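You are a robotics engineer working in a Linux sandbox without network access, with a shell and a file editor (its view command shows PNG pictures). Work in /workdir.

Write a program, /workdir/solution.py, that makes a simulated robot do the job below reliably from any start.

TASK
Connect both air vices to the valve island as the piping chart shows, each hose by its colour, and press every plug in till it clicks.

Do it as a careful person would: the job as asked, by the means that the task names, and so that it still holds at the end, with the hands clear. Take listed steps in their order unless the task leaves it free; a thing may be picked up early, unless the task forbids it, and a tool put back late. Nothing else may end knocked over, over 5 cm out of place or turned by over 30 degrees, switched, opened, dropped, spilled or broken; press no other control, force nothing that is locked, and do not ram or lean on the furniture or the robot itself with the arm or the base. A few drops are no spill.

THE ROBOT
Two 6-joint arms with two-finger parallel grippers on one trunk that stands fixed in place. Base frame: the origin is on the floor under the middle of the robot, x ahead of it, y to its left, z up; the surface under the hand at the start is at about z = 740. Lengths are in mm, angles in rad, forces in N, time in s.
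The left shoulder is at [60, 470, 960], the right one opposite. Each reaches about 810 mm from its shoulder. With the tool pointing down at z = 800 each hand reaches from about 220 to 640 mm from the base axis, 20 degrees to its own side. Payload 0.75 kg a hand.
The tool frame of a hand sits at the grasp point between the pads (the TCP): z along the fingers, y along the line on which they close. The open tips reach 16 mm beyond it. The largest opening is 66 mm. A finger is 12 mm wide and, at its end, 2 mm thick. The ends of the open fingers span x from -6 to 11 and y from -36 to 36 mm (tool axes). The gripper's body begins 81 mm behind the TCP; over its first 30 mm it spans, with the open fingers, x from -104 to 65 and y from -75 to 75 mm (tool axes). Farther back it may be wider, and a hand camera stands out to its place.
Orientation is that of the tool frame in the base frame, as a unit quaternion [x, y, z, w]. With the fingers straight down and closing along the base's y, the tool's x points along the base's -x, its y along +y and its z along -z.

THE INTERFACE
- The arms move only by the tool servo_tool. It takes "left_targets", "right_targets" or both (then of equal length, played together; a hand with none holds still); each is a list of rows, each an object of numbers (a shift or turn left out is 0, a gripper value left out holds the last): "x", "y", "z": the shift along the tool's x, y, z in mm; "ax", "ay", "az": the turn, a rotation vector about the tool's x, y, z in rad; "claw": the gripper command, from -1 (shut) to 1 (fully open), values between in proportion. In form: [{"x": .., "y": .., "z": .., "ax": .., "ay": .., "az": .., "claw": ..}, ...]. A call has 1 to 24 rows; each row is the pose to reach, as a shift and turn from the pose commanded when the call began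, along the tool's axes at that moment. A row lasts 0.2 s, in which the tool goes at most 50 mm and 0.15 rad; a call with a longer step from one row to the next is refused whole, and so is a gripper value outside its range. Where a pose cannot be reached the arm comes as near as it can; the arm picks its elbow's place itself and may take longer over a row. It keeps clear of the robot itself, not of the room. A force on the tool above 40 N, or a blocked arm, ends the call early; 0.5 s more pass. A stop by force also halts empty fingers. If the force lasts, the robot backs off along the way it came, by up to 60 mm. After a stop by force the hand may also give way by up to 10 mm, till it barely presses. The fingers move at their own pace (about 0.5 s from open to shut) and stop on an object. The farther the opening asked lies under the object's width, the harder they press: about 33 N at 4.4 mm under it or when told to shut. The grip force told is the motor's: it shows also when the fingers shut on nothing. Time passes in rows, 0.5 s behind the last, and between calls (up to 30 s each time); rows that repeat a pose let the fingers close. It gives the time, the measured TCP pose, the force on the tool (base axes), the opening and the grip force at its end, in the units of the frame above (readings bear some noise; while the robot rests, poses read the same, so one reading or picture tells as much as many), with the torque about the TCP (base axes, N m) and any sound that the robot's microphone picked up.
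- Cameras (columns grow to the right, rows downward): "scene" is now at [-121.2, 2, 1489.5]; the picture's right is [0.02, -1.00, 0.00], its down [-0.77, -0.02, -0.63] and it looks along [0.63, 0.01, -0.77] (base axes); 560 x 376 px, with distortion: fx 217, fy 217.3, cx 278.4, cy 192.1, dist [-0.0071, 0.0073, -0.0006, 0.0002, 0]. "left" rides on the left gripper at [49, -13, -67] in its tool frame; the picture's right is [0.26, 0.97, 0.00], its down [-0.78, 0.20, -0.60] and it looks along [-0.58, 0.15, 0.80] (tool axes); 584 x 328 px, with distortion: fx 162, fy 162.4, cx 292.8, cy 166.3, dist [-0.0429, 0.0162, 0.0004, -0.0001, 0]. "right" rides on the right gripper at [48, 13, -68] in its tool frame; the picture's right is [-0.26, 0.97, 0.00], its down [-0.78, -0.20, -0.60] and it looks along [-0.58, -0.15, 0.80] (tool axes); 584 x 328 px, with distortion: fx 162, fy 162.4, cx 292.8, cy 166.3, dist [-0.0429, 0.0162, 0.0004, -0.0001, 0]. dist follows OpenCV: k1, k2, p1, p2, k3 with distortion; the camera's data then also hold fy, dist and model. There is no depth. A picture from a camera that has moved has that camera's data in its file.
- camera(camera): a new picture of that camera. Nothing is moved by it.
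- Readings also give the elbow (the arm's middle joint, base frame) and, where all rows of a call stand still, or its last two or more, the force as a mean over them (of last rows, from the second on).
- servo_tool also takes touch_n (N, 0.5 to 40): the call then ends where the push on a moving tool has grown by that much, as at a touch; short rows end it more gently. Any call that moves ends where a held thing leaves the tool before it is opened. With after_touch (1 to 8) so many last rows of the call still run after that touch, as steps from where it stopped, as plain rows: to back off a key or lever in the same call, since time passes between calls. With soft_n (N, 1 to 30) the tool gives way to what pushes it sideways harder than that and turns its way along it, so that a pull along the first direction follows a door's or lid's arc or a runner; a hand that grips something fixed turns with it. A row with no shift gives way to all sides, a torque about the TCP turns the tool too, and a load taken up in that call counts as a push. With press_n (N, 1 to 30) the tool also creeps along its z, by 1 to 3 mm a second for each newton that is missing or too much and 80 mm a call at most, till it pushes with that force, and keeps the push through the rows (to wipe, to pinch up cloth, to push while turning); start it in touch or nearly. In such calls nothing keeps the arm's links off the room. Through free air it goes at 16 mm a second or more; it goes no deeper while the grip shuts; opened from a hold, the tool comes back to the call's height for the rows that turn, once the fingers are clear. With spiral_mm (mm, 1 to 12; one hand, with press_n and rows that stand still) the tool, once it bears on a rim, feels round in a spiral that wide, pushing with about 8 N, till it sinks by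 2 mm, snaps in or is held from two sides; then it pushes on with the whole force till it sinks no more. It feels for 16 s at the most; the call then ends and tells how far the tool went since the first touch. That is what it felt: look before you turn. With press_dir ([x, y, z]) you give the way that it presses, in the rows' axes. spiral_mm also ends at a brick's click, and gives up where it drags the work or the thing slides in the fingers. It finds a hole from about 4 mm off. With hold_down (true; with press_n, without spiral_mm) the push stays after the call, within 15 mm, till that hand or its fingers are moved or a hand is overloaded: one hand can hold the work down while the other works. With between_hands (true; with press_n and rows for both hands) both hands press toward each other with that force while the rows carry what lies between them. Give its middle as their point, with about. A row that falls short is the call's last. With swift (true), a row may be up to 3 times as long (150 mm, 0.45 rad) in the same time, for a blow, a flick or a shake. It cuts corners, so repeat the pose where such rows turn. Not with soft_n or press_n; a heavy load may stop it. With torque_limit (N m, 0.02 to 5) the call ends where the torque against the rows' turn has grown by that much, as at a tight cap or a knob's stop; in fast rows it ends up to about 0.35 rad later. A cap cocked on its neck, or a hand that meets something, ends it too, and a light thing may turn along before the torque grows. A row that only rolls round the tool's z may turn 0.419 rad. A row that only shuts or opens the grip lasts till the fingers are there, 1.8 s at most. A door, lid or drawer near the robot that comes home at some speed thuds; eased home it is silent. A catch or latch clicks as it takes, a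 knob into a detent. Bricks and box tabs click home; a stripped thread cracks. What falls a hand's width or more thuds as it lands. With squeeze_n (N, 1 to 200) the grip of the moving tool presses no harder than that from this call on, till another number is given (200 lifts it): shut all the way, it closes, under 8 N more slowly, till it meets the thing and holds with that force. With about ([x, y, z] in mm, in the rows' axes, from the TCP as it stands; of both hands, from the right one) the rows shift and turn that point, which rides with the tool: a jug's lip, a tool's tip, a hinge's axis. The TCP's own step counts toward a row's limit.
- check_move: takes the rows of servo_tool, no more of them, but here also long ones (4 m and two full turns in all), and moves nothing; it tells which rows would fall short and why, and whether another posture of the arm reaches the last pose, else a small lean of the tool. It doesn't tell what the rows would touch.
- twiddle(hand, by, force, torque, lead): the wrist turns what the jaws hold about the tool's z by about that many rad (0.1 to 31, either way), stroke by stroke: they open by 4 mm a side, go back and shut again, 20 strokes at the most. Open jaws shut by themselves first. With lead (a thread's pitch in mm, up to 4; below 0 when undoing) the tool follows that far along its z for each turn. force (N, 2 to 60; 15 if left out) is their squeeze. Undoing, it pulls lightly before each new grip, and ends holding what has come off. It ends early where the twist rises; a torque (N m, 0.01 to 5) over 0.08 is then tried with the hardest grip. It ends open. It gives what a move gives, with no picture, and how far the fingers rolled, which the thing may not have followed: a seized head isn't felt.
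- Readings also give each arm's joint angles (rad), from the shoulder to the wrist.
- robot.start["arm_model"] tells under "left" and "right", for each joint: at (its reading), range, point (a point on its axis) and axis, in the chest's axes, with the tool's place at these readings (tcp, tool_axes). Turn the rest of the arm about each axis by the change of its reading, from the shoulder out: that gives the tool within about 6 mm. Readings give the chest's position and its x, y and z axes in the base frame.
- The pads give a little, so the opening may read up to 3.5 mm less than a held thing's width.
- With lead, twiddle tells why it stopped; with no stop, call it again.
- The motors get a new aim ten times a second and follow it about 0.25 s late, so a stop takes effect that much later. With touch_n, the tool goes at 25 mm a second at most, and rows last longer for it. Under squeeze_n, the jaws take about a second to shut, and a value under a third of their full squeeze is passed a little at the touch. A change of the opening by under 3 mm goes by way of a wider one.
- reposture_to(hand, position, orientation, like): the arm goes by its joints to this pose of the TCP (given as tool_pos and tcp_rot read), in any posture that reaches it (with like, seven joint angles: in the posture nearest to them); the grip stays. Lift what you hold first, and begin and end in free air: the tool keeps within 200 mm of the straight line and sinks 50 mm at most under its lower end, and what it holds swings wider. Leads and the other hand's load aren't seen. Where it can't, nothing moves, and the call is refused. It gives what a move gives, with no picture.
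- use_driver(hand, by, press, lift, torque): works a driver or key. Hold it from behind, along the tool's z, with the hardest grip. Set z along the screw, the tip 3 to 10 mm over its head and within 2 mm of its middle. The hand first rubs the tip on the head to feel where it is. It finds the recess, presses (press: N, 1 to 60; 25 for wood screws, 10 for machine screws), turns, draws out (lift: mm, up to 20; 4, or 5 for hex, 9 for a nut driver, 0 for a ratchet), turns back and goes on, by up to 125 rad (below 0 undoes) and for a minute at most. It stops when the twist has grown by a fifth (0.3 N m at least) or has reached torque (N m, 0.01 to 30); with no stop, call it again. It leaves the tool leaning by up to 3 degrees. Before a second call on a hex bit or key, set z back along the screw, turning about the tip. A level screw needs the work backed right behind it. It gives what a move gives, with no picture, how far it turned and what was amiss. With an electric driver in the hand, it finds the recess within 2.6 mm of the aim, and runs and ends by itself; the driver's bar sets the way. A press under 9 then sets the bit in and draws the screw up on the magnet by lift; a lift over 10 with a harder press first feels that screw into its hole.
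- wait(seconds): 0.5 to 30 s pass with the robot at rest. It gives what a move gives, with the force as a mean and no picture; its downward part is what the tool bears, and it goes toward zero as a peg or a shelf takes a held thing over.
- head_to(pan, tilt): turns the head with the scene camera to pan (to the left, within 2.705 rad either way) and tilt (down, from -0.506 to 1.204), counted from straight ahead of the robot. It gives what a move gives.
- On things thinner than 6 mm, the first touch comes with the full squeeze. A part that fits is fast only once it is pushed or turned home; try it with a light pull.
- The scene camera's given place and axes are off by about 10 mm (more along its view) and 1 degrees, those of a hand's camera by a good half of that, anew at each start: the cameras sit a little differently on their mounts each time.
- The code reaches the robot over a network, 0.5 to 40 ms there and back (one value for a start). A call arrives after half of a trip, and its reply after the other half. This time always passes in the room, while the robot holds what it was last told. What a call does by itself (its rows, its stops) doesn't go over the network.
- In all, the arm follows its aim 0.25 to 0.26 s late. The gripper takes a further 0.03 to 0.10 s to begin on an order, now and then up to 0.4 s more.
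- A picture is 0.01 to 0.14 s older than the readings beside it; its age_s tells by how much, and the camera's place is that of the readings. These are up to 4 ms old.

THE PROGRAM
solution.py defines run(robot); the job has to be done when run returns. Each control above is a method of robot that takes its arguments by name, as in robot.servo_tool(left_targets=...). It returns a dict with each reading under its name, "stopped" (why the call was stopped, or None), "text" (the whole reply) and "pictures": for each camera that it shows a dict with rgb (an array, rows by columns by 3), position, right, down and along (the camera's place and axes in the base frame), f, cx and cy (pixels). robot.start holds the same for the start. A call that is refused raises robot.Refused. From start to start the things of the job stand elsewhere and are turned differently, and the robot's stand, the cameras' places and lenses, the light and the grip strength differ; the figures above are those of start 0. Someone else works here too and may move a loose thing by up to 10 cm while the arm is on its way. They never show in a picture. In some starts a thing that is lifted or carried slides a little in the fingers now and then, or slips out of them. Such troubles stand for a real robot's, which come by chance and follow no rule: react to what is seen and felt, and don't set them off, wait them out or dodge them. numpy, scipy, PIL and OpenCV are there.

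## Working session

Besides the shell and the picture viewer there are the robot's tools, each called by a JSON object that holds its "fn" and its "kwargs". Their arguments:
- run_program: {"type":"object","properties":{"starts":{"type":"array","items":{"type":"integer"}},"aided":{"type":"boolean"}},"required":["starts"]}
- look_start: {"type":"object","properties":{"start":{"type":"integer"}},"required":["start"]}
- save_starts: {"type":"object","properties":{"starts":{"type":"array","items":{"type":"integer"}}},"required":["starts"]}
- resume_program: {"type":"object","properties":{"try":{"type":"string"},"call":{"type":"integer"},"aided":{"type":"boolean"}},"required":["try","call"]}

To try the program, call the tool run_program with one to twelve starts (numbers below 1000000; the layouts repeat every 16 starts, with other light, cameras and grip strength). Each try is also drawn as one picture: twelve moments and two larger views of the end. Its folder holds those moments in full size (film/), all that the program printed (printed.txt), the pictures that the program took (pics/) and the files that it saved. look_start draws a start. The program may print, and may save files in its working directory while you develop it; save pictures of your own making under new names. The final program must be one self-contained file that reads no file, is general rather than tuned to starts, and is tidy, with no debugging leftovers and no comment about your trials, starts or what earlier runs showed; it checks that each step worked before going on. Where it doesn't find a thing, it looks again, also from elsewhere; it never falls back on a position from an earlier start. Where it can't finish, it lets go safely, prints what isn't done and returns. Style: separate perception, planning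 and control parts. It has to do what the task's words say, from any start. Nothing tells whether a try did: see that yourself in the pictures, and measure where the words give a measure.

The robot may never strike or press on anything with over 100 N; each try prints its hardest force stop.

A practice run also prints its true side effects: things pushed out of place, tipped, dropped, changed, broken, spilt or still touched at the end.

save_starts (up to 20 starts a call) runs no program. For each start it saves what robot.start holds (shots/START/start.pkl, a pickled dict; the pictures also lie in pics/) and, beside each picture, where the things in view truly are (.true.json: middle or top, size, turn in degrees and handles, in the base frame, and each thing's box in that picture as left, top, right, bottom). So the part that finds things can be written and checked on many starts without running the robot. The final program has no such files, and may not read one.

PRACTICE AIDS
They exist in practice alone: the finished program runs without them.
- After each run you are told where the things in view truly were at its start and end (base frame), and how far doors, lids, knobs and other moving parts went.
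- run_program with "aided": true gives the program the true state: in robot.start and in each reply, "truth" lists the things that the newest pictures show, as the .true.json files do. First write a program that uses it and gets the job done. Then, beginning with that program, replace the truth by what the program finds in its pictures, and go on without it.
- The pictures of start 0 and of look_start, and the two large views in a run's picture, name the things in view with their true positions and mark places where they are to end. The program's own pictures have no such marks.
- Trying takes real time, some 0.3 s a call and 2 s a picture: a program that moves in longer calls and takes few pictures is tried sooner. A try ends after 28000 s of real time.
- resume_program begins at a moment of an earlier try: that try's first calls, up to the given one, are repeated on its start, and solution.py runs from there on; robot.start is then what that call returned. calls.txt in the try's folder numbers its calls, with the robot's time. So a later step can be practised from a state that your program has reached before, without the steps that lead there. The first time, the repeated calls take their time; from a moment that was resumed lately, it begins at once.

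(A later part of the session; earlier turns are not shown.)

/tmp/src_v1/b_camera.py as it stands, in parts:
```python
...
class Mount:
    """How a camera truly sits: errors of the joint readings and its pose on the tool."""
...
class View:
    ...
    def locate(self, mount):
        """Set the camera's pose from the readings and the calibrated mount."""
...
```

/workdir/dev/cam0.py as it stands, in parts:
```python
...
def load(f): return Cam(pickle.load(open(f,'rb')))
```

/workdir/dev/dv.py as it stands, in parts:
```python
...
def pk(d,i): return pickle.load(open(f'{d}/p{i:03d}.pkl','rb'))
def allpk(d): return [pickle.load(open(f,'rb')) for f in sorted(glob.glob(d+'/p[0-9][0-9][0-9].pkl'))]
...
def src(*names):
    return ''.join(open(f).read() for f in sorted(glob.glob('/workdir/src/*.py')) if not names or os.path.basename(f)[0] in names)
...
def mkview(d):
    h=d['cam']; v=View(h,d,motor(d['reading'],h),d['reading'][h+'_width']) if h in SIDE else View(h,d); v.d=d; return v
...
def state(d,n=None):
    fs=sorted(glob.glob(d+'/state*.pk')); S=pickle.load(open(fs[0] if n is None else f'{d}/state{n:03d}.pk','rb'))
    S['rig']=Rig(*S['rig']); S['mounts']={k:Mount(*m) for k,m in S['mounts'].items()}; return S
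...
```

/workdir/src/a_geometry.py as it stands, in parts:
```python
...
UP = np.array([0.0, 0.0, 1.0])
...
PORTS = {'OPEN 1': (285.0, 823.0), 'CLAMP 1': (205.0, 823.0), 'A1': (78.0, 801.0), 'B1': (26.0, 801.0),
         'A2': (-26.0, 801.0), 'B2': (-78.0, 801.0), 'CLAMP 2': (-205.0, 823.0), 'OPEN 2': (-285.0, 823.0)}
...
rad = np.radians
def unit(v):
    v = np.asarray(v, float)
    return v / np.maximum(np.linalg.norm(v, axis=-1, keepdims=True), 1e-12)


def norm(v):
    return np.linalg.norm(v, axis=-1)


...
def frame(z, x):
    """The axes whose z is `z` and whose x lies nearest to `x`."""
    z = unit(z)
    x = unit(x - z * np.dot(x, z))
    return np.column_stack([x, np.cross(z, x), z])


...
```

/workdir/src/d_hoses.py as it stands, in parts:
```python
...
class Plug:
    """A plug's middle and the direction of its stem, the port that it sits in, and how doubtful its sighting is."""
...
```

View /workdir/v/a.png

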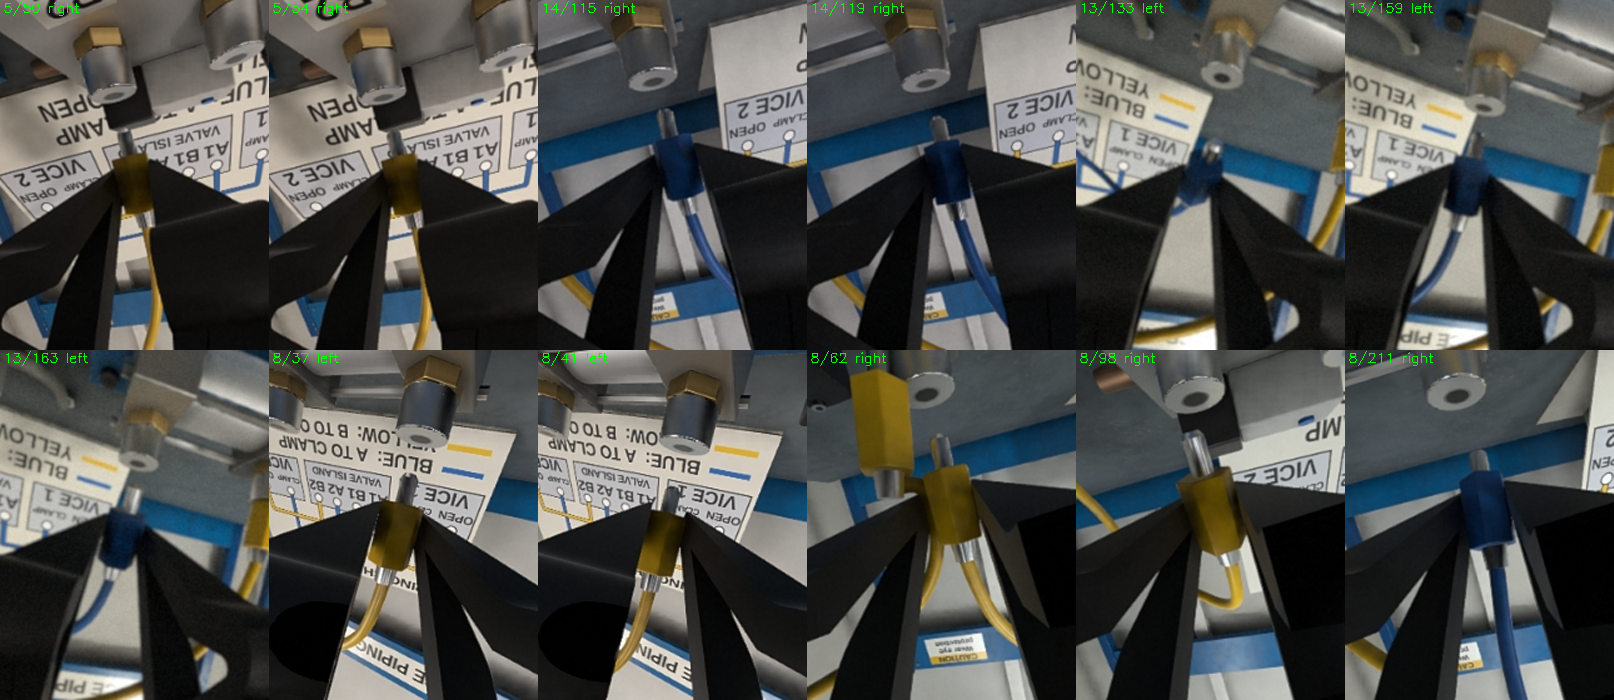

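```bash
cd /workdir && cat > dev/hset.py <<'E'
# data set of held views with truth
exec(open('/workdir/dev/dv.py').read()); exec(src('a','b','c','d'))
import re
def nums(s): return np.array([float(x) for x in re.findall(r'-?\d+\.?\d*(?:e-?\d+)?',s)])
out=[]
for d in sum((sorted(glob.glob('/workdir/runs/'+g)) for g in sys.argv[1:]),[]):
    S=state(d); rig=S['rig']; L=open(d+'/printed.txt').read().split('\n'); prev=None; pend=[]
    last=allpk(d)[-9:]; T=[np.array(t['centre']) for p in last for t in p['truth'] or [] if 'plug' in t['name']]
    x0=np.median([t[0] for t in T]); y0=round((np.median([t[1] for t in T if np.linalg.norm(t[:2]-rig.ports['B1'][:2])<22])-26)/10)*10
    for l in L:
        if '] step ' in l:
            colour=l.split('] step ')[1].split()[0]; m=re.search(r'-> (\w+ ?\d?) (left|right)',l); port=m and m.group(1).strip(); tr=0
        if '] shut held' in l or '] hold held' in l:
            h=nums(re.search(r'held \[(.*?)\]',l).group(1)); lean=rad(float(re.search(r'lean (\S+)',l).group(1)))
            if '] hold' in l:
                i=int(re.search(r' p(\d+) ',l).group(1)); p=pk(d,i)
                ends=[np.array(e) for t in p['truth'] if 'air hose' in t['name'] and colour in t['name'] for e in t['corners']]
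                w=nums(re.search(r'world \[(.*?)\]',l).group(1))
                t=min([t for t in p['truth'] if 'plug' in t['name'] and colour in t['name']],key=lambda t:norm(t['centre']-w)); c=np.array(t['centre'])
                e=min(ends,key=lambda e:abs(norm(e-c)-23)); ax=unit(c-e) if abs(norm(e-c)-23)<2.5 else None
                p.pop('truth'); pend.append(dict(run=d.split('/')[-1],i=i,p=p,mount=tuple(vars(S['mounts'][p['cam']]).values()),colour=colour,before=prev,shut=shut,old=h,lean=lean,centre=c,axis=ax,tilt=t['tilt'],port=np.array([x0,y0+PORTS[port][0],PORTS[port][1]]),tr=tr))
            else: shut=h
            prev=h
        if '] mouth ' in l:
            for q in pend: q['mouth']=nums(l.split(' at ')[1])
            out+=pend; pend=[]; tr+=1
        if 'Setback' in l: pend=[]
pickle.dump(out,open('/tmp/hset.pk','wb')); print(len(out))
E
python3 dev/hset.py '014_*' '017_*'
cat > dev/h9.py <<'E'
exec(open('/workdir/dev/dv.py').read()); exec(src('a','b','c','d'))
H=pickle.load(open('/tmp/hset.pk','rb'))
def prep(h):
    v=mkview(h['p']); v.holding=True; v.locate(Mount(*h['mount'])); tcp,axes=v.tool; hd=frame(UP,axes[:,2])
    ax=np.array([np.cos(h['lean']),0,np.sin(h['lean'])]); h['v']=v; h['hd']=hd; h['ax0']=ax
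    if h['axis'] is not None:
        a=h['axis']; s=np.hypot(*a[:2])
        if s>0.03: a=np.r_[a[:2]/s*np.sin(rad(h['tilt'])),-np.cos(rad(h['tilt']))]
        h['ta']=a; t=a@axes; h['tlean']=np.degrees(np.arctan2(t[2],t[0])-h['lean']); h['tside']=np.degrees(np.arcsin(t[1]))
        h['ttip']=h['centre']+23*a-h['port']
    return h
H=[prep(h) for h in H if h['axis'] is not None]
def err(h,held):
    tcp,axes=h['v'].tool; return ((tcp+axes@held.tip-h['mouth'])-h['ttip'])@h['hd']
if __name__=='__main__' and len(sys.argv)>1:
    E=np.array([err(h,Plug('',h['old'],h['ax0'])) for h in H]); tl=np.array([h['tlean'] for h in H]); ts=np.array([h['tside'] for h in H])
    ok=np.abs(tl)<4
    print(len(H),'tlean pct',np.percentile(tl,[2,10,25,50,75,90,98]),'side',np.percentile(ts,[2,10,25,50,75,90,98]))
    print('err mean',E[ok].mean(0),'sd',E[ok].std(0), 'pct',np.percentile(E[ok],[2,10,50,90,98],axis=0).T)
    for h,e in zip(H,E):
        if abs(h['tlean'])>=4 or abs(h['tside'])>4 or norm(e[:2])>2.6: print(h['run'],h['i'],h['tr'],h['v'].name,h['v'].opening,round(h['tlean']),round(h['tside']),e)
E
python3 dev/h9.py 1
```

```text
312
258 tlean pct [-53.14  -7.06  -2.19  -0.12   0.15   1.83   7.92] side [-2.2  -0.85 -0.19  0.02  0.32  0.99  1.93]
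err mean [ 0.1  -0.31 -0.02] sd [1.4  0.67 0.57] pct [[-3.15 -1.55  0.09  1.88  2.79]
 [-1.5  -1.18 -0.35  0.57  0.89]
 [-1.02 -0.69 -0.06  0.71  1.13]]
014_start0 65 0 left 16.3 3 0 [-3.16 -0.08 -0.67]
014_start0 108 0 left 14.9 -4 -2 [0.17 0.82 0.96]
014_start2 36 0 left 16.8 -5 1 [ 0.93 -0.65  0.54]
014_start2 37 0 left 16.8 -4 0 [ 0.52 -0.18 -0.01]
014_start2 62 0 right 14.8 -9 1 [ 4.18 -0.82  0.99]
014_start2 63 0 right 14.8 -9 1 [ 3.61 -1.07  0.56]
014_start2 133 0 left 14.8 -5 -1 [ 2.61 -0.06  0.29]
014_start2 134 0 left 14.8 -4 3 [ 3.25 -1.6   0.4 ]
014_start6 62 0 right 17.1 1 1 [-3.77  0.57  0.8 ]
014_start6 63 0 right 17.1 1 1 [-4.03  0.45  0.6 ]
014_start6 64 1 right 15.0 -5 1 [0.18 0.16 1.08]
014_start6 65 1 right 15.0 -4 2 [ 0.46 -0.81  1.54]
014_start6 130 0 left 17.1 0 1 [ 2.52 -1.3   0.09]
014_start9 127 0 right 14.9 -7 0 [ 1.27 -1.2   0.85]
014_start9 128 0 right 14.9 -7 0 [ 1.58 -0.7   0.05]
017_start1 139 0 left 14.8 5 -2 [-1.09  0.67 -0.89]
017_start1 140 0 left 14.8 5 -2 [-1.72  0.02 -0.38]
017_start10 62 0 left 14.7 -4 -3 [ 3.51  0.23 -0.45]
017_start10 63 0 left 14.7 -5 -2 [ 4.43  0.11 -0.18]
017_start10 114 0 right 16.8 -4 0 [ 3.78 -0.37 -0.19]
017_start10 115 0 right 16.8 -4 0 [ 3.26 -0.02  0.07]
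017_start13 133 0 left 14.9 -57 1 [ 40.69  -0.18 -10.68]
017_start13 134 0 left 14.9 -57 0 [ 38.35   0.29 -11.15]
017_start13 135 1 left 14.9 -55 0 [ 38.62  -0.28 -11.01]
017_start13 136 1 left 14.9 -55 -3 [ 37.41   1.66 -10.26]
017_start13 137 2 left 14.9 -53 -2 [36.36  1.53 -8.92]
017_start13 138 2 left 14.9 -53 0 [33.77  0.12 -9.81]
017_start13 158 0 left 17.0 -7 0 [6.37 0.09 0.39]
017_start13 159 0 left 17.0 -6 0 [ 5.99 -0.41 -0.35]
017_start13 160 1 left 17.0 -10 -2 [ 7.64  1.06 -0.2 ]
017_start13 161 1 left 17.0 -9 0 [8.98 0.06 0.31]
017_start13 162 2 left 17.0 -20 0 [14.4   0.08 -0.22]
017_start13 163 2 left 17.0 -20 0 [15.48 -0.19  0.08]
017_start13 183 0 left 17.0 -6 -1 [ 5.37  0.16 -0.16]
017_start13 184 0 left 17.0 -6 1 [ 4.77 -0.82 -0.36]
017_start14 36 0 left 17.1 -5 0 [ 0.53 -0.81  0.86]
017_start14 37 0 left 17.1 -6 0 [ 0.55 -0.41  0.1 ]
017_start14 49 0 left 15.0 -4 1 [ 0.2  -1.06  0.02]
017_start14 50 0 left 14.7 -4 1 [ 1.08 -0.35  0.04]
017_start14 116 1 right 15.0 7 2 [-4.82 -0.14 -0.81]
017_start14 117 1 right 15.0 7 2 [-4.15 -0.38  0.19]
017_start14 118 2 right 14.7 8 2 [-5.48  0.2  -0.64]
017_start14 119 2 right 14.7 8 2 [-4.25 -0.28 -0.36]
017_start15 62 0 right 17.2 0 0 [-2.87 -0.35  1.12]
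017_start15 75 0 left 15.3 -49 0 [29.29 -0.56 -9.16]
017_start15 76 0 left 15.3 -48 2 [27.62 -1.28 -8.82]
017_start15 77 1 left 14.9 -53 0 [ 30.74  -0.22 -10.35]
017_start15 78 1 left 14.9 -53 0 [ 31.23  -0.86 -10.32]
017_start15 79 2 left 14.9 -50 0 [29.94 -0.5  -8.49]
017_start15 80 2 left 14.9 -50 0 [27.13 -0.57 -8.78]
017_start15 109 0 left 14.9 -9 0 [ 5.57 -0.9   0.43]
017_start15 110 0 left 14.9 -9 0 [ 6.13 -0.66  0.04]
017_start15 122 0 left 17.2 0 0 [ 3.46 -0.91 -0.51]
017_start15 123 0 left 17.2 0 -1 [ 3.94  0.26 -0.56]
017_start15 154 0 left 16.8 1 2 [ 1.91 -2.02 -0.52]
017_start4 36 0 left 16.5 -6 1 [ 1.78 -0.42 -0.6 ]
017_start4 37 0 left 16.5 -6 1 [ 3.16 -0.18 -0.08]
017_start4 107 0 left 17.0 -1 0 [ 2.65 -0.54  0.1 ]
017_start5 36 0 right 17.2 0 0 [-3.15 -0.14  1.01]
017_start5 52 1 right 15.0 3 0 [-3.7   0.58 -0.66]
017_start5 54 2 right 15.0 3 0 [-2.99 -0.02 -0.25]
017_start5 88 0 left 17.2 0 0 [ 3.09  0.07 -0.74]
017_start5 100 0 left 15.0 0 -1 [ 2.77  0.15 -0.75]
017_start5 101 0 left 15.0 -1 0 [ 3.79 -0.91 -0.66]
017_start7 49 0 right 17.3 -13 0 [ 4.31 -0.18  0.94]
017_start7 50 0 right 17.3 -13 0 [3.53 0.01 1.22]
017_start8 38 1 left 15.1 5 0 [-3.43 -0.24 -0.91]
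017_start8 39 1 left 15.1 5 0 [-3.35 -0.08 -1.31]
017_start8 40 2 left 15.1 8 2 [-4.63 -1.26 -1.06]
017_start8 41 2 left 15.1 8 2 [-4.35 -1.43 -1.83]
017_start8 63 1 right 17.9 -36 0 [13.63 -1.52 -4.6 ]
017_start8 64 1 right 17.9 -36 0 [14.23 -1.05 -5.1 ]
017_start8 210 1 right 15.1 18 1 [-6.85 -0.11 -2.97]
017_start8 211 1 right 15.1 18 1 [-7.18 -0.28 -2.42]
017_start8 212 2 right 15.1 27 0 [-13.87   0.69  -3.77]
017_start8 213 2 right 15.1 27 2 [-14.03  -1.24  -3.43]
```

```bash
cd /workdir && cat > dev/h10.py <<'E'
exec(open('/workdir/dev/h9.py').read())
import re
def nums(s): return np.array([float(x) for x in re.findall(r'-?\d+\.?\d*(?:e-?\d+)?',s)])
R=[]
for h in H:
    L=open('/workdir/runs/'+h['run']+'/printed.txt').read().split('\n'); l=[x for x in L if f' p{h["i"]} ' in x]
    o=[x for x in l if '] over' in x]; f=[x for x in l if '] felt' in x]
    if not f: continue
    e=err(h,Plug('',h['old'],h['ax0'])); ov=nums(re.search(r'up\) \[(.*?)\]',o[0]).group(1)); fe=nums(re.search(r'up\) \[(.*?)\]',f[0]).group(1))
    t=[int(re.search(r' t(\d+)',x).group(1)) for x in (o[0],f[0])]; went=re.search(r'touch: \[(.*?)\]',f[0]); went=nums(went.group(1))@h['hd'] if went else np.zeros(3)
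    ok=any('click True' in x for x in l); first='click True' in f[0]
    R.append((ov-e,fe-went-e,t[1]-t[0],ok,first,h['tlean'],went,h['run'],h['i'],h['v'].name,h['v'].opening))
R.sort(key=lambda r:r[1][0])
for r in R:
    if abs(r[5])<15: print(r[0][:2].round(1),r[1][:2].round(1),r[2],'OK ' if r[3] else 'BAD','c' if r[4] else ' ',round(r[5]),r[6].round(1),*r[7:])
E
python3 dev/h10.py | awk '{$1=$1};1' | sed 's/_start/s/' | cut -c1-90
```

```text
[-9.5 -0.8] [-8.7 -1.1] 13 BAD -9 [ -6.8 -6.8 -10.9] 017s13 161 left 17.0
[-6.6 0.1] [-5.1 0.6] 13 BAD -6 [-11. 1.8 -11.3] 017s13 159 left 17.0
[-5.2 0.6] [-4.1 -0.6] 11 OK -6 [ 5.2 1.4 -6. ] 017s13 184 left 17.0
[-4.5 -0.3] [-3.9 -0.5] 10 OK -5 [ 3.7 0.6 -6.1] 017s10 63 left 14.7
[-4.8 0.8] [-3.8 1.9] 8 OK -9 [ 3. -0.7 -5.7] 014s2 63 right 14.8
[-5.8 0.1] [-2.9 -1.2] 6 OK -9 [ 2.7 1.7 -5.6] 017s15 110 left 14.9
[-4.2 -0.8] [-2.3 -1.4] 11 OK 0 [ 5.2 1. -7.4] 017s15 123 left 17.2
[-3.6 0.6] [-2. 0.6] 3 OK -6 [ 0.6 -0.4 -6. ] 017s4 37 left 16.5
[-2.9 -0.1] [-1.9 -0.1] 3 OK -4 [ 1.3 0.4 -6.3] 017s10 115 right 16.8
[-2.9 2. ] [-1.7 1.9] 3 OK 0 [ 0.4 -1.4 -6.3] 014s6 130 left 17.1
[-1.8 3. ] [-1.1 2.9] 17 OK 0 [ 3.2 -2.7 -6.3] 014s9 37 left 17.0
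[-2.5 -0. ] [-1. -0.5] 4 OK 0 [ 2.1 1. -6.3] 017s13 69 left 15.8
[-3.4 1.2] [-0.9 0.7] 12 OK c -1 [ 0.7 -0.2 -7.7] 017s5 101 left 15.0
[-0.5 1.6] [-0.9 1.3] 13 OK c 0 [ 0.2 -0.7 -6.8] 014s9 89 right 17.0
[-3.2 1.5] [-0.9 0.6] 4 OK -4 [ 0.8 0.8 -5.7] 014s2 134 left 14.8
[-3.3 -0.1] [-0.6 -0.7] 20 OK c -13 [ -1.1 0.6 -10. ] 017s7 50 right 17.3
[-3. 0.3] [-0.5 -0.1] 14 OK c -2 [-0.5 0. -9.4] 017s8 157 left 17.1
[-1.4 0.3] [-0.5 -1.1] 11 OK c -4 [ 0.1 0.2 -4.9] 014s0 108 left 14.9
[-1.1 1.2] [-0.4 0.5] 11 OK c 0 [ 0.4 -0.1 -6.2] 017s3 37 right 17.2
[-1.4 -0.3] [-0.4 -0.1] 7 OK c 0 [ 0.3 -0.1 -6. ] 017s3 50 right 15.2
[-1.7 0.8] [-0.3 0.7] 11 OK c -1 [-0.1 -0.4 -6.2] 017s5 151 right 17.2
[-1.9 1.8] [-0.3 1.7] 14 OK c 1 [ 0.3 -0.1 -7.5] 017s15 154 left 16.8
[-0.6 1.2] [-0.3 -0.1] 9 OK c 0 [ 0. 0. -4.9] 014s0 129 left 17.0
[-0.5 -0.3] [-0.3 -0.4] 6 OK c 0 [ 0.1 -0.1 -6. ] 017s12 50 left 14.8
[-0.3 1.1] [-0.3 0.1] 13 OK c 0 [ 1.7 0.4 -5.4] 017s7 89 left 17.3
[-1.6 -0. ] [-0.2 -0.4] 8 OK c 0 [ 0. 0.4 -5.9] 017s1 56 left 17.0
[-0.2 -0.3] [-0.2 0.2] 9 OK c -1 [ 0.3 -0.2 -6.3] 017s15 37 right 17.2
[-1.7 0.7] [-0.1 -0.1] 8 OK c -4 [ 0.4 -0.2 -5.4] 017s14 50 left 14.7
[-0.6 0.4] [-0.1 -0.2] 11 OK c 0 [ 0.9 0.4 -8.6] 014s6 78 left 16.1
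[-0.4 -0.3] [-0.1 0.1] 10 OK c 0 [ 0.6 0.1 -7.5] 017s10 102 right 16.8
[-0.8 0.5] [-0. -0.3] 12 OK c 0 [ 0.7 -0.3 -5.7] 017s4 82 left 17.0
[-0.4 1.5] [-0. -0.3] 10 OK c -2 [ 0.5 0.3 -6.5] 017s8 144 left 17.1
[-1.8 -0.9] [ 0. -0.] 18 OK -7 [-1.2 -0.6 -8.2] 014s9 128 right 14.9
[-1.3 0.2] [ 0.1 -0.7] 11 OK c 0 [ 0.1 0.3 -5.2] 017s15 167 left 16.8
[-1.7 1.9] [0.1 1.8] 3 OK -2 [ 0.6 -1.3 -5.7] 017s1 127 left 17.0
[0.5 0.1] [0.1 0.1] 9 OK c 0 [-0. 0.5 -5.1] 017s3 89 left 17.2
[ 0.8 -0.5] [0.1 0.3] 11 OK c 0 [-1.6 -0.6 -7.8] 017s11 106 left 17.0
[-0.6 0.6] [0.1 0.3] 13 OK c 0 [ 0.4 0.2 -5.6] 017s11 93 right 16.3
[-0.7 1.2] [0.2 1. ] 12 OK c -2 [-2.1 -0.5 -6.5] 014s6 37 left 16.8
[-2.9 -0. ] [0.2 0.3] 11 OK c 0 [ 0.8 -0.9 -5.4] 017s5 88 left 17.2
[-0.4 1.7] [0.2 0.4] 9 OK c 0 [ 0.2 -0.4 -8.1] 014s2 50 left 14.8
[-1.1 0.3] [0.2 0.4] 17 OK c 1 [ 1.1 -0.1 -6.7] 017s10 37 left 16.8
[ 0.4 -0.1] [0.3 0.1] 7 OK c 0 [ 0. -0.2 -5.6] 017s10 89 right 17.1
[-0.6 -0.8] [ 0.3 -0.1] 10 OK c 0 [ 0.2 -0. -6.7] 017s4 300 left 16.8
[-2.6 0.7] [0.3 0.5] 10 OK c -3 [ -0.7 0.2 -10.3] 017s7 63 right 17.3
[-0.1 0.6] [0.4 0.3] 10 OK c 0 [ 1.1 -0.2 -5.2] 014s6 104 left 15.0
[0.4 0.4] [0.4 0.9] 10 OK c -1 [-0.8 0.2 -6.5] 017s8 85 right 15.1
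[-0.7 0.2] [ 0.4 -0.1] 7 OK c 0 [ 0.5 0.3 -6.7] 014s9 102 right 14.9
[-0.1 -0.6] [ 0.5 -0.6] 9 OK c 0 [-0. 0.3 -5.1] 017s13 56 left 17.0
[-0.8 -0.1] [0.5 0.3] 11 OK c -4 [-0.2 -0.2 -7.7] 017s13 108 right 16.3
[-0.6 0.7] [ 0.5 -0.6] 13 OK c -6 [-2.8 0.4 -7.1] 017s14 37 left 17.1
[-0.7 1. ] [0.5 0.4] 11 OK c 2 [ 1.9 -0.2 -5.9] 017s11 67 right 16.8
[-1.6 1. ] [0.5 0.2] 15 OK c -3 [ 1.3 0.1 -10. ] 017s8 170 left 17.1
[0.2 0.1] [ 0.5 -0.1] 7 OK c 0 [ 0.8 -0. -7.3] 014s9 76 left 14.9
[0.5 0.6] [0.6 0.2] 9 OK c 0 [ 0.1 -0.2 -5.1] 017s4 50 left 15.0
[-0.4 1.1] [0.6 0.2] 12 OK c 1 [-0. -0.2 -5.2] 017s12 76 right 15.0
[-0.5 0.6] [ 0.6 -0.2] 9 OK c 0 [ 0.5 -0. -6.6] 017s8 196 left 17.1
[-2.3 0.3] [0.6 0. ] 13 OK c 0 [-1.1 0.4 -8.3] 017s10 50 left 17.1
[-0.5 0.9] [0.6 0.1] 12 OK c -1 [-1.6 0.1 -8.7] 014s9 115 right 17.0
[ 0.1 -0.1] [ 0.7 -0.4] 13 OK c 0 [ 0.5 0.3 -6.1] 017s5 114 left 17.2
[-1.9 -1.5] [ 0.7 -0.6] 8 OK c 0 [-0.4 0.1 -6.6] 017s5 127 left 17.2
[-1.3 1. ] [ 0.8 -0.4] 12 OK c 0 [-0.6 0.7 -7.6] 014s0 45 right 17.0
[-0.6 0.6] [0.8 0.8] 7 OK -4 [ 1. -0.2 -3.6] 014s6 65 right 15.0
[0. 1.7] [0.8 0.5] 8 OK c 0 [-0.2 0.1 -5.7] 017s7 76 left 15.0
[0.3 0.3] [0.8 0.8] 11 OK c 0 [ 1.1 -0.4 -5.4] 017s11 145 right 17.0
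[0.2 1.5] [1. 0.9] 14 OK c -2 [-0.8 0.2 -5.4] 017s12 37 left 16.9
[0.5 0.1] [ 1.1 -1.3] 12 OK c 2 [ 0.1 0.5 -5.7] 017s13 95 right 16.8
[-1.6 1.2] [ 1.1 -0. ] 12 OK c 0 [ 0.6 -0. -7.7] 017s4 108 left 17.0
[ 0.3 -0.2] [ 1.2 -0.9] 9 OK c 0 [-0.3 0.1 -5. ] 017s7 115 left 17.3
[0.5 0.6] [1.2 1.2] 13 OK c -4 [-1.2 -0. -8.1] 017s7 37 right 17.3
[0.6 0.6] [ 1.2 -0.2] 12 OK 0 [ 0.1 -0.1 -7.5] 014s9 63 left 17.0
[-0.1 0.6] [1.2 0.3] 11 OK c 0 [-0.6 -0.1 -5.8] 017s3 63 right 17.2
[0.1 0.8] [1.3 0.2] 7 OK 0 [ 0.1 0.3 -6.4] 017s5 75 left 16.9
[-0.3 0.1] [ 1.3 -0.6] 13 OK c -4 [-1.1 0.6 -7.5] 014s2 37 left 16.8
[ 0.7 -0. ] [ 1.3 -0.7] 9 OK 0 [ 2.7 0.7 -5. ] 017s12 102 left 16.9
[-0.3 -0.9] [ 1.4 -0.9] 16 OK c 0 [ 0.3 0.7 -7.3] 017s3 76 left 16.5
[-1.3 -0.7] [ 1.5 -0.2] 9 OK c 0 [-1.7 0.2 -7.2] 017s4 95 right 16.8
[-0.8 0.8] [1.6 0.1] 15 OK c 1 [-0.6 0.2 -4.8] 017s11 37 right 17.0
[0. 0.5] [ 1.6 -0. ] 12 OK c 0 [-1.5 0. -8.8] 017s12 134 left 16.7
[-0.4 1. ] [ 1.6 -0.1] 13 OK c -2 [-2.1 0. -9.3] 017s8 183 left 15.1
[0.9 1.6] [1.6 1.4] 12 OK c 2 [-1. -0.2 -6.8] 017s13 121 right 16.8
[ 2.2 -0.8] [1.6 0.2] 8 OK 0 [ 0.8 -0.1 -7.3] 014s0 87 left 17.0
[ 0.9 -0.7] [1.7 0.3] 12 OK 0 [-0.7 0.1 -7.4] 017s15 63 right 17.2
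[-1.9 3. ] [1.7 4. ] 5 BAD -1 [-3.7 -1.1 -8.2] 017s8 62 right 18.8
[ 1.2 -0.4] [1.7 0.1] 13 OK c 0 [-0.8 0.1 -5.2] 017s13 82 right 17.0
[ 0.3 -1.1] [1.8 0.5] 11 OK -3 [ 0.1 0.3 -3.9] 017s14 142 right 16.8
[0.9 0.2] [1.8 0.2] 13 OK c 0 [-0.9 -0. -7.1] 017s12 89 right 16.5
[ 1.9 -0.4] [ 1.9 -0.7] 9 OK c 0 [-0.1 -0.2 -8.5] 017s14 155 left 15.0
[-0.2 1.9] [ 1.9 -0.3] 16 OK c 0 [-1.5 0.2 -5.7] 017s12 63 right 17.1
[-1.3 -0.4] [2. 0.1] 12 OK c 0 [-0.4 -0.1 -8. ] 017s3 115 left 17.2
[0.3 0.9] [ 2. -0.5] 7 OK c 0 [ 0. 0.6 -8.2] 017s3 102 left 16.1
[ 2.1 -0. ] [2. 0.2] 4 OK 5 [-1.3 -0.4 -5.1] 017s1 140 left 14.8
[ 0.8 -0.4] [ 2.1 -0.7] 13 OK -1 [-1.3 0.2 -6.8] 017s11 132 left 17.0
[ 1.6 -1. ] [ 2.1 -1.2] 13 OK c 0 [-1.5 0.4 -7.4] 014s2 108 right 17.1
[1.2 0.2] [2.3 0. ] 4 OK 0 [ 0.2 0.7 -5.4] 017s1 114 right 16.3
[ 1.5 -1.1] [ 2.3 -0.6] 4 OK 2 [ 1.3 0.4 -6. ] 017s14 102 right 16.2
[-0. 2.] [2.4 2.6] 12 BAD 0 [-3.2 -1.9 -8.7] 017s8 37 left 17.1
[2.3 1.2] [ 2.6 -0.1] 12 OK c 0 [-1.2 -0.2 -7. ] 014s6 91 left 17.1
[ 1. -0.5] [ 2.7 -0.8] 12 OK c 0 [ 0.4 0.3 -6.9] 014s6 117 right 17.1
[1.5 1.5] [2.7 1.2] 6 OK -1 [-1.7 -0.6 -6.2] 017s1 153 right 17.0
[ 2.8 -0.1] [2.7 0.2] 6 OK -2 [-0.9 -0.1 -6.2] 017s14 63 left 17.1
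[0.8 1.6] [2.8 0.3] 14 OK 0 [-1.9 0.3 -5.2] 017s11 80 right 17.0
[1.4 0.6] [ 2.9 -0.1] 7 OK c 2 [-0.2 0.5 -5.6] 017s15 180 left 16.4
[0.6 1.2] [3.1 1.8] 11 OK 0 [-1.7 -1.5 -7.5] 014s0 155 right 16.3
[ 2.7 -1.9] [ 3.1 -2.5] 16 OK -2 [ 0. 2.7 -6.1] 017s1 101 right 17.0
[ 2.5 -1.5] [ 3.1 -1.2] 4 OK -4 [-0.3 1.5 -5. ] 017s14 89 right 16.8
[1.7 1.1] [3.2 1.2] 9 OK 0 [-3.5 -2.5 -6.4] 014s2 121 right 14.8
[ 2.6 -0.8] [ 3.3 -1.2] 11 OK 0 [ 0.4 0.5 -6.3] 017s5 37 right 17.2
[ 2.1 -1.3] [4.8 0. ] 18 BAD -1 [-0.2 1.7 -2.6] 017s14 115 right 17.1
[ 2.5 -0.4] [5. 2.5] 18 BAD 0 [-0.8 -1.6 -0.8] 017s5 50 right 15.2
[ 2.8 -0.7] [ 5.3 -0.1] 18 BAD 0 [-0.8 -3.2 -1.6] 017s14 140 right 17.1
[2.7 1. ] [ 5.4 -0.8] 12 OK 4 [-4.1 1.2 -7.8] 014s0 66 left 16.3
[ 3.6 -0.9] [5.5 0.2] 18 BAD 7 [ -0.3 -10.8 -0.6] 017s14 117 right 15.0
[3.6 0.7] [ 5.6 -0.5] 13 BAD 1 [ 1.8 -0.2 -7.9] 014s6 63 right 17.1
[ 2.7 -1.1] [ 5.6 -0.2] 11 BAD 5 [-3.5 -0.6 -7.7] 017s8 39 left 15.1
[ 3.4 -0.9] [5.9 1.9] 17 BAD 3 [ -1.2 11.2 -11.7] 017s5 52 right 15.0
[ 4. -0.6] [6. 2.5] 18 BAD 3 [ 1. -0.7 -0.4] 017s5 54 right 15.0
[4. 1.7] [6.1 2.4] 13 BAD 8 [-6.8 -1.8 -7. ] 017s8 41 left 15.1
[4.6 0.5] [7.1 1.3] 18 BAD 8 [-4.5 -8.2 -0.5] 017s14 119 right 14.7
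```

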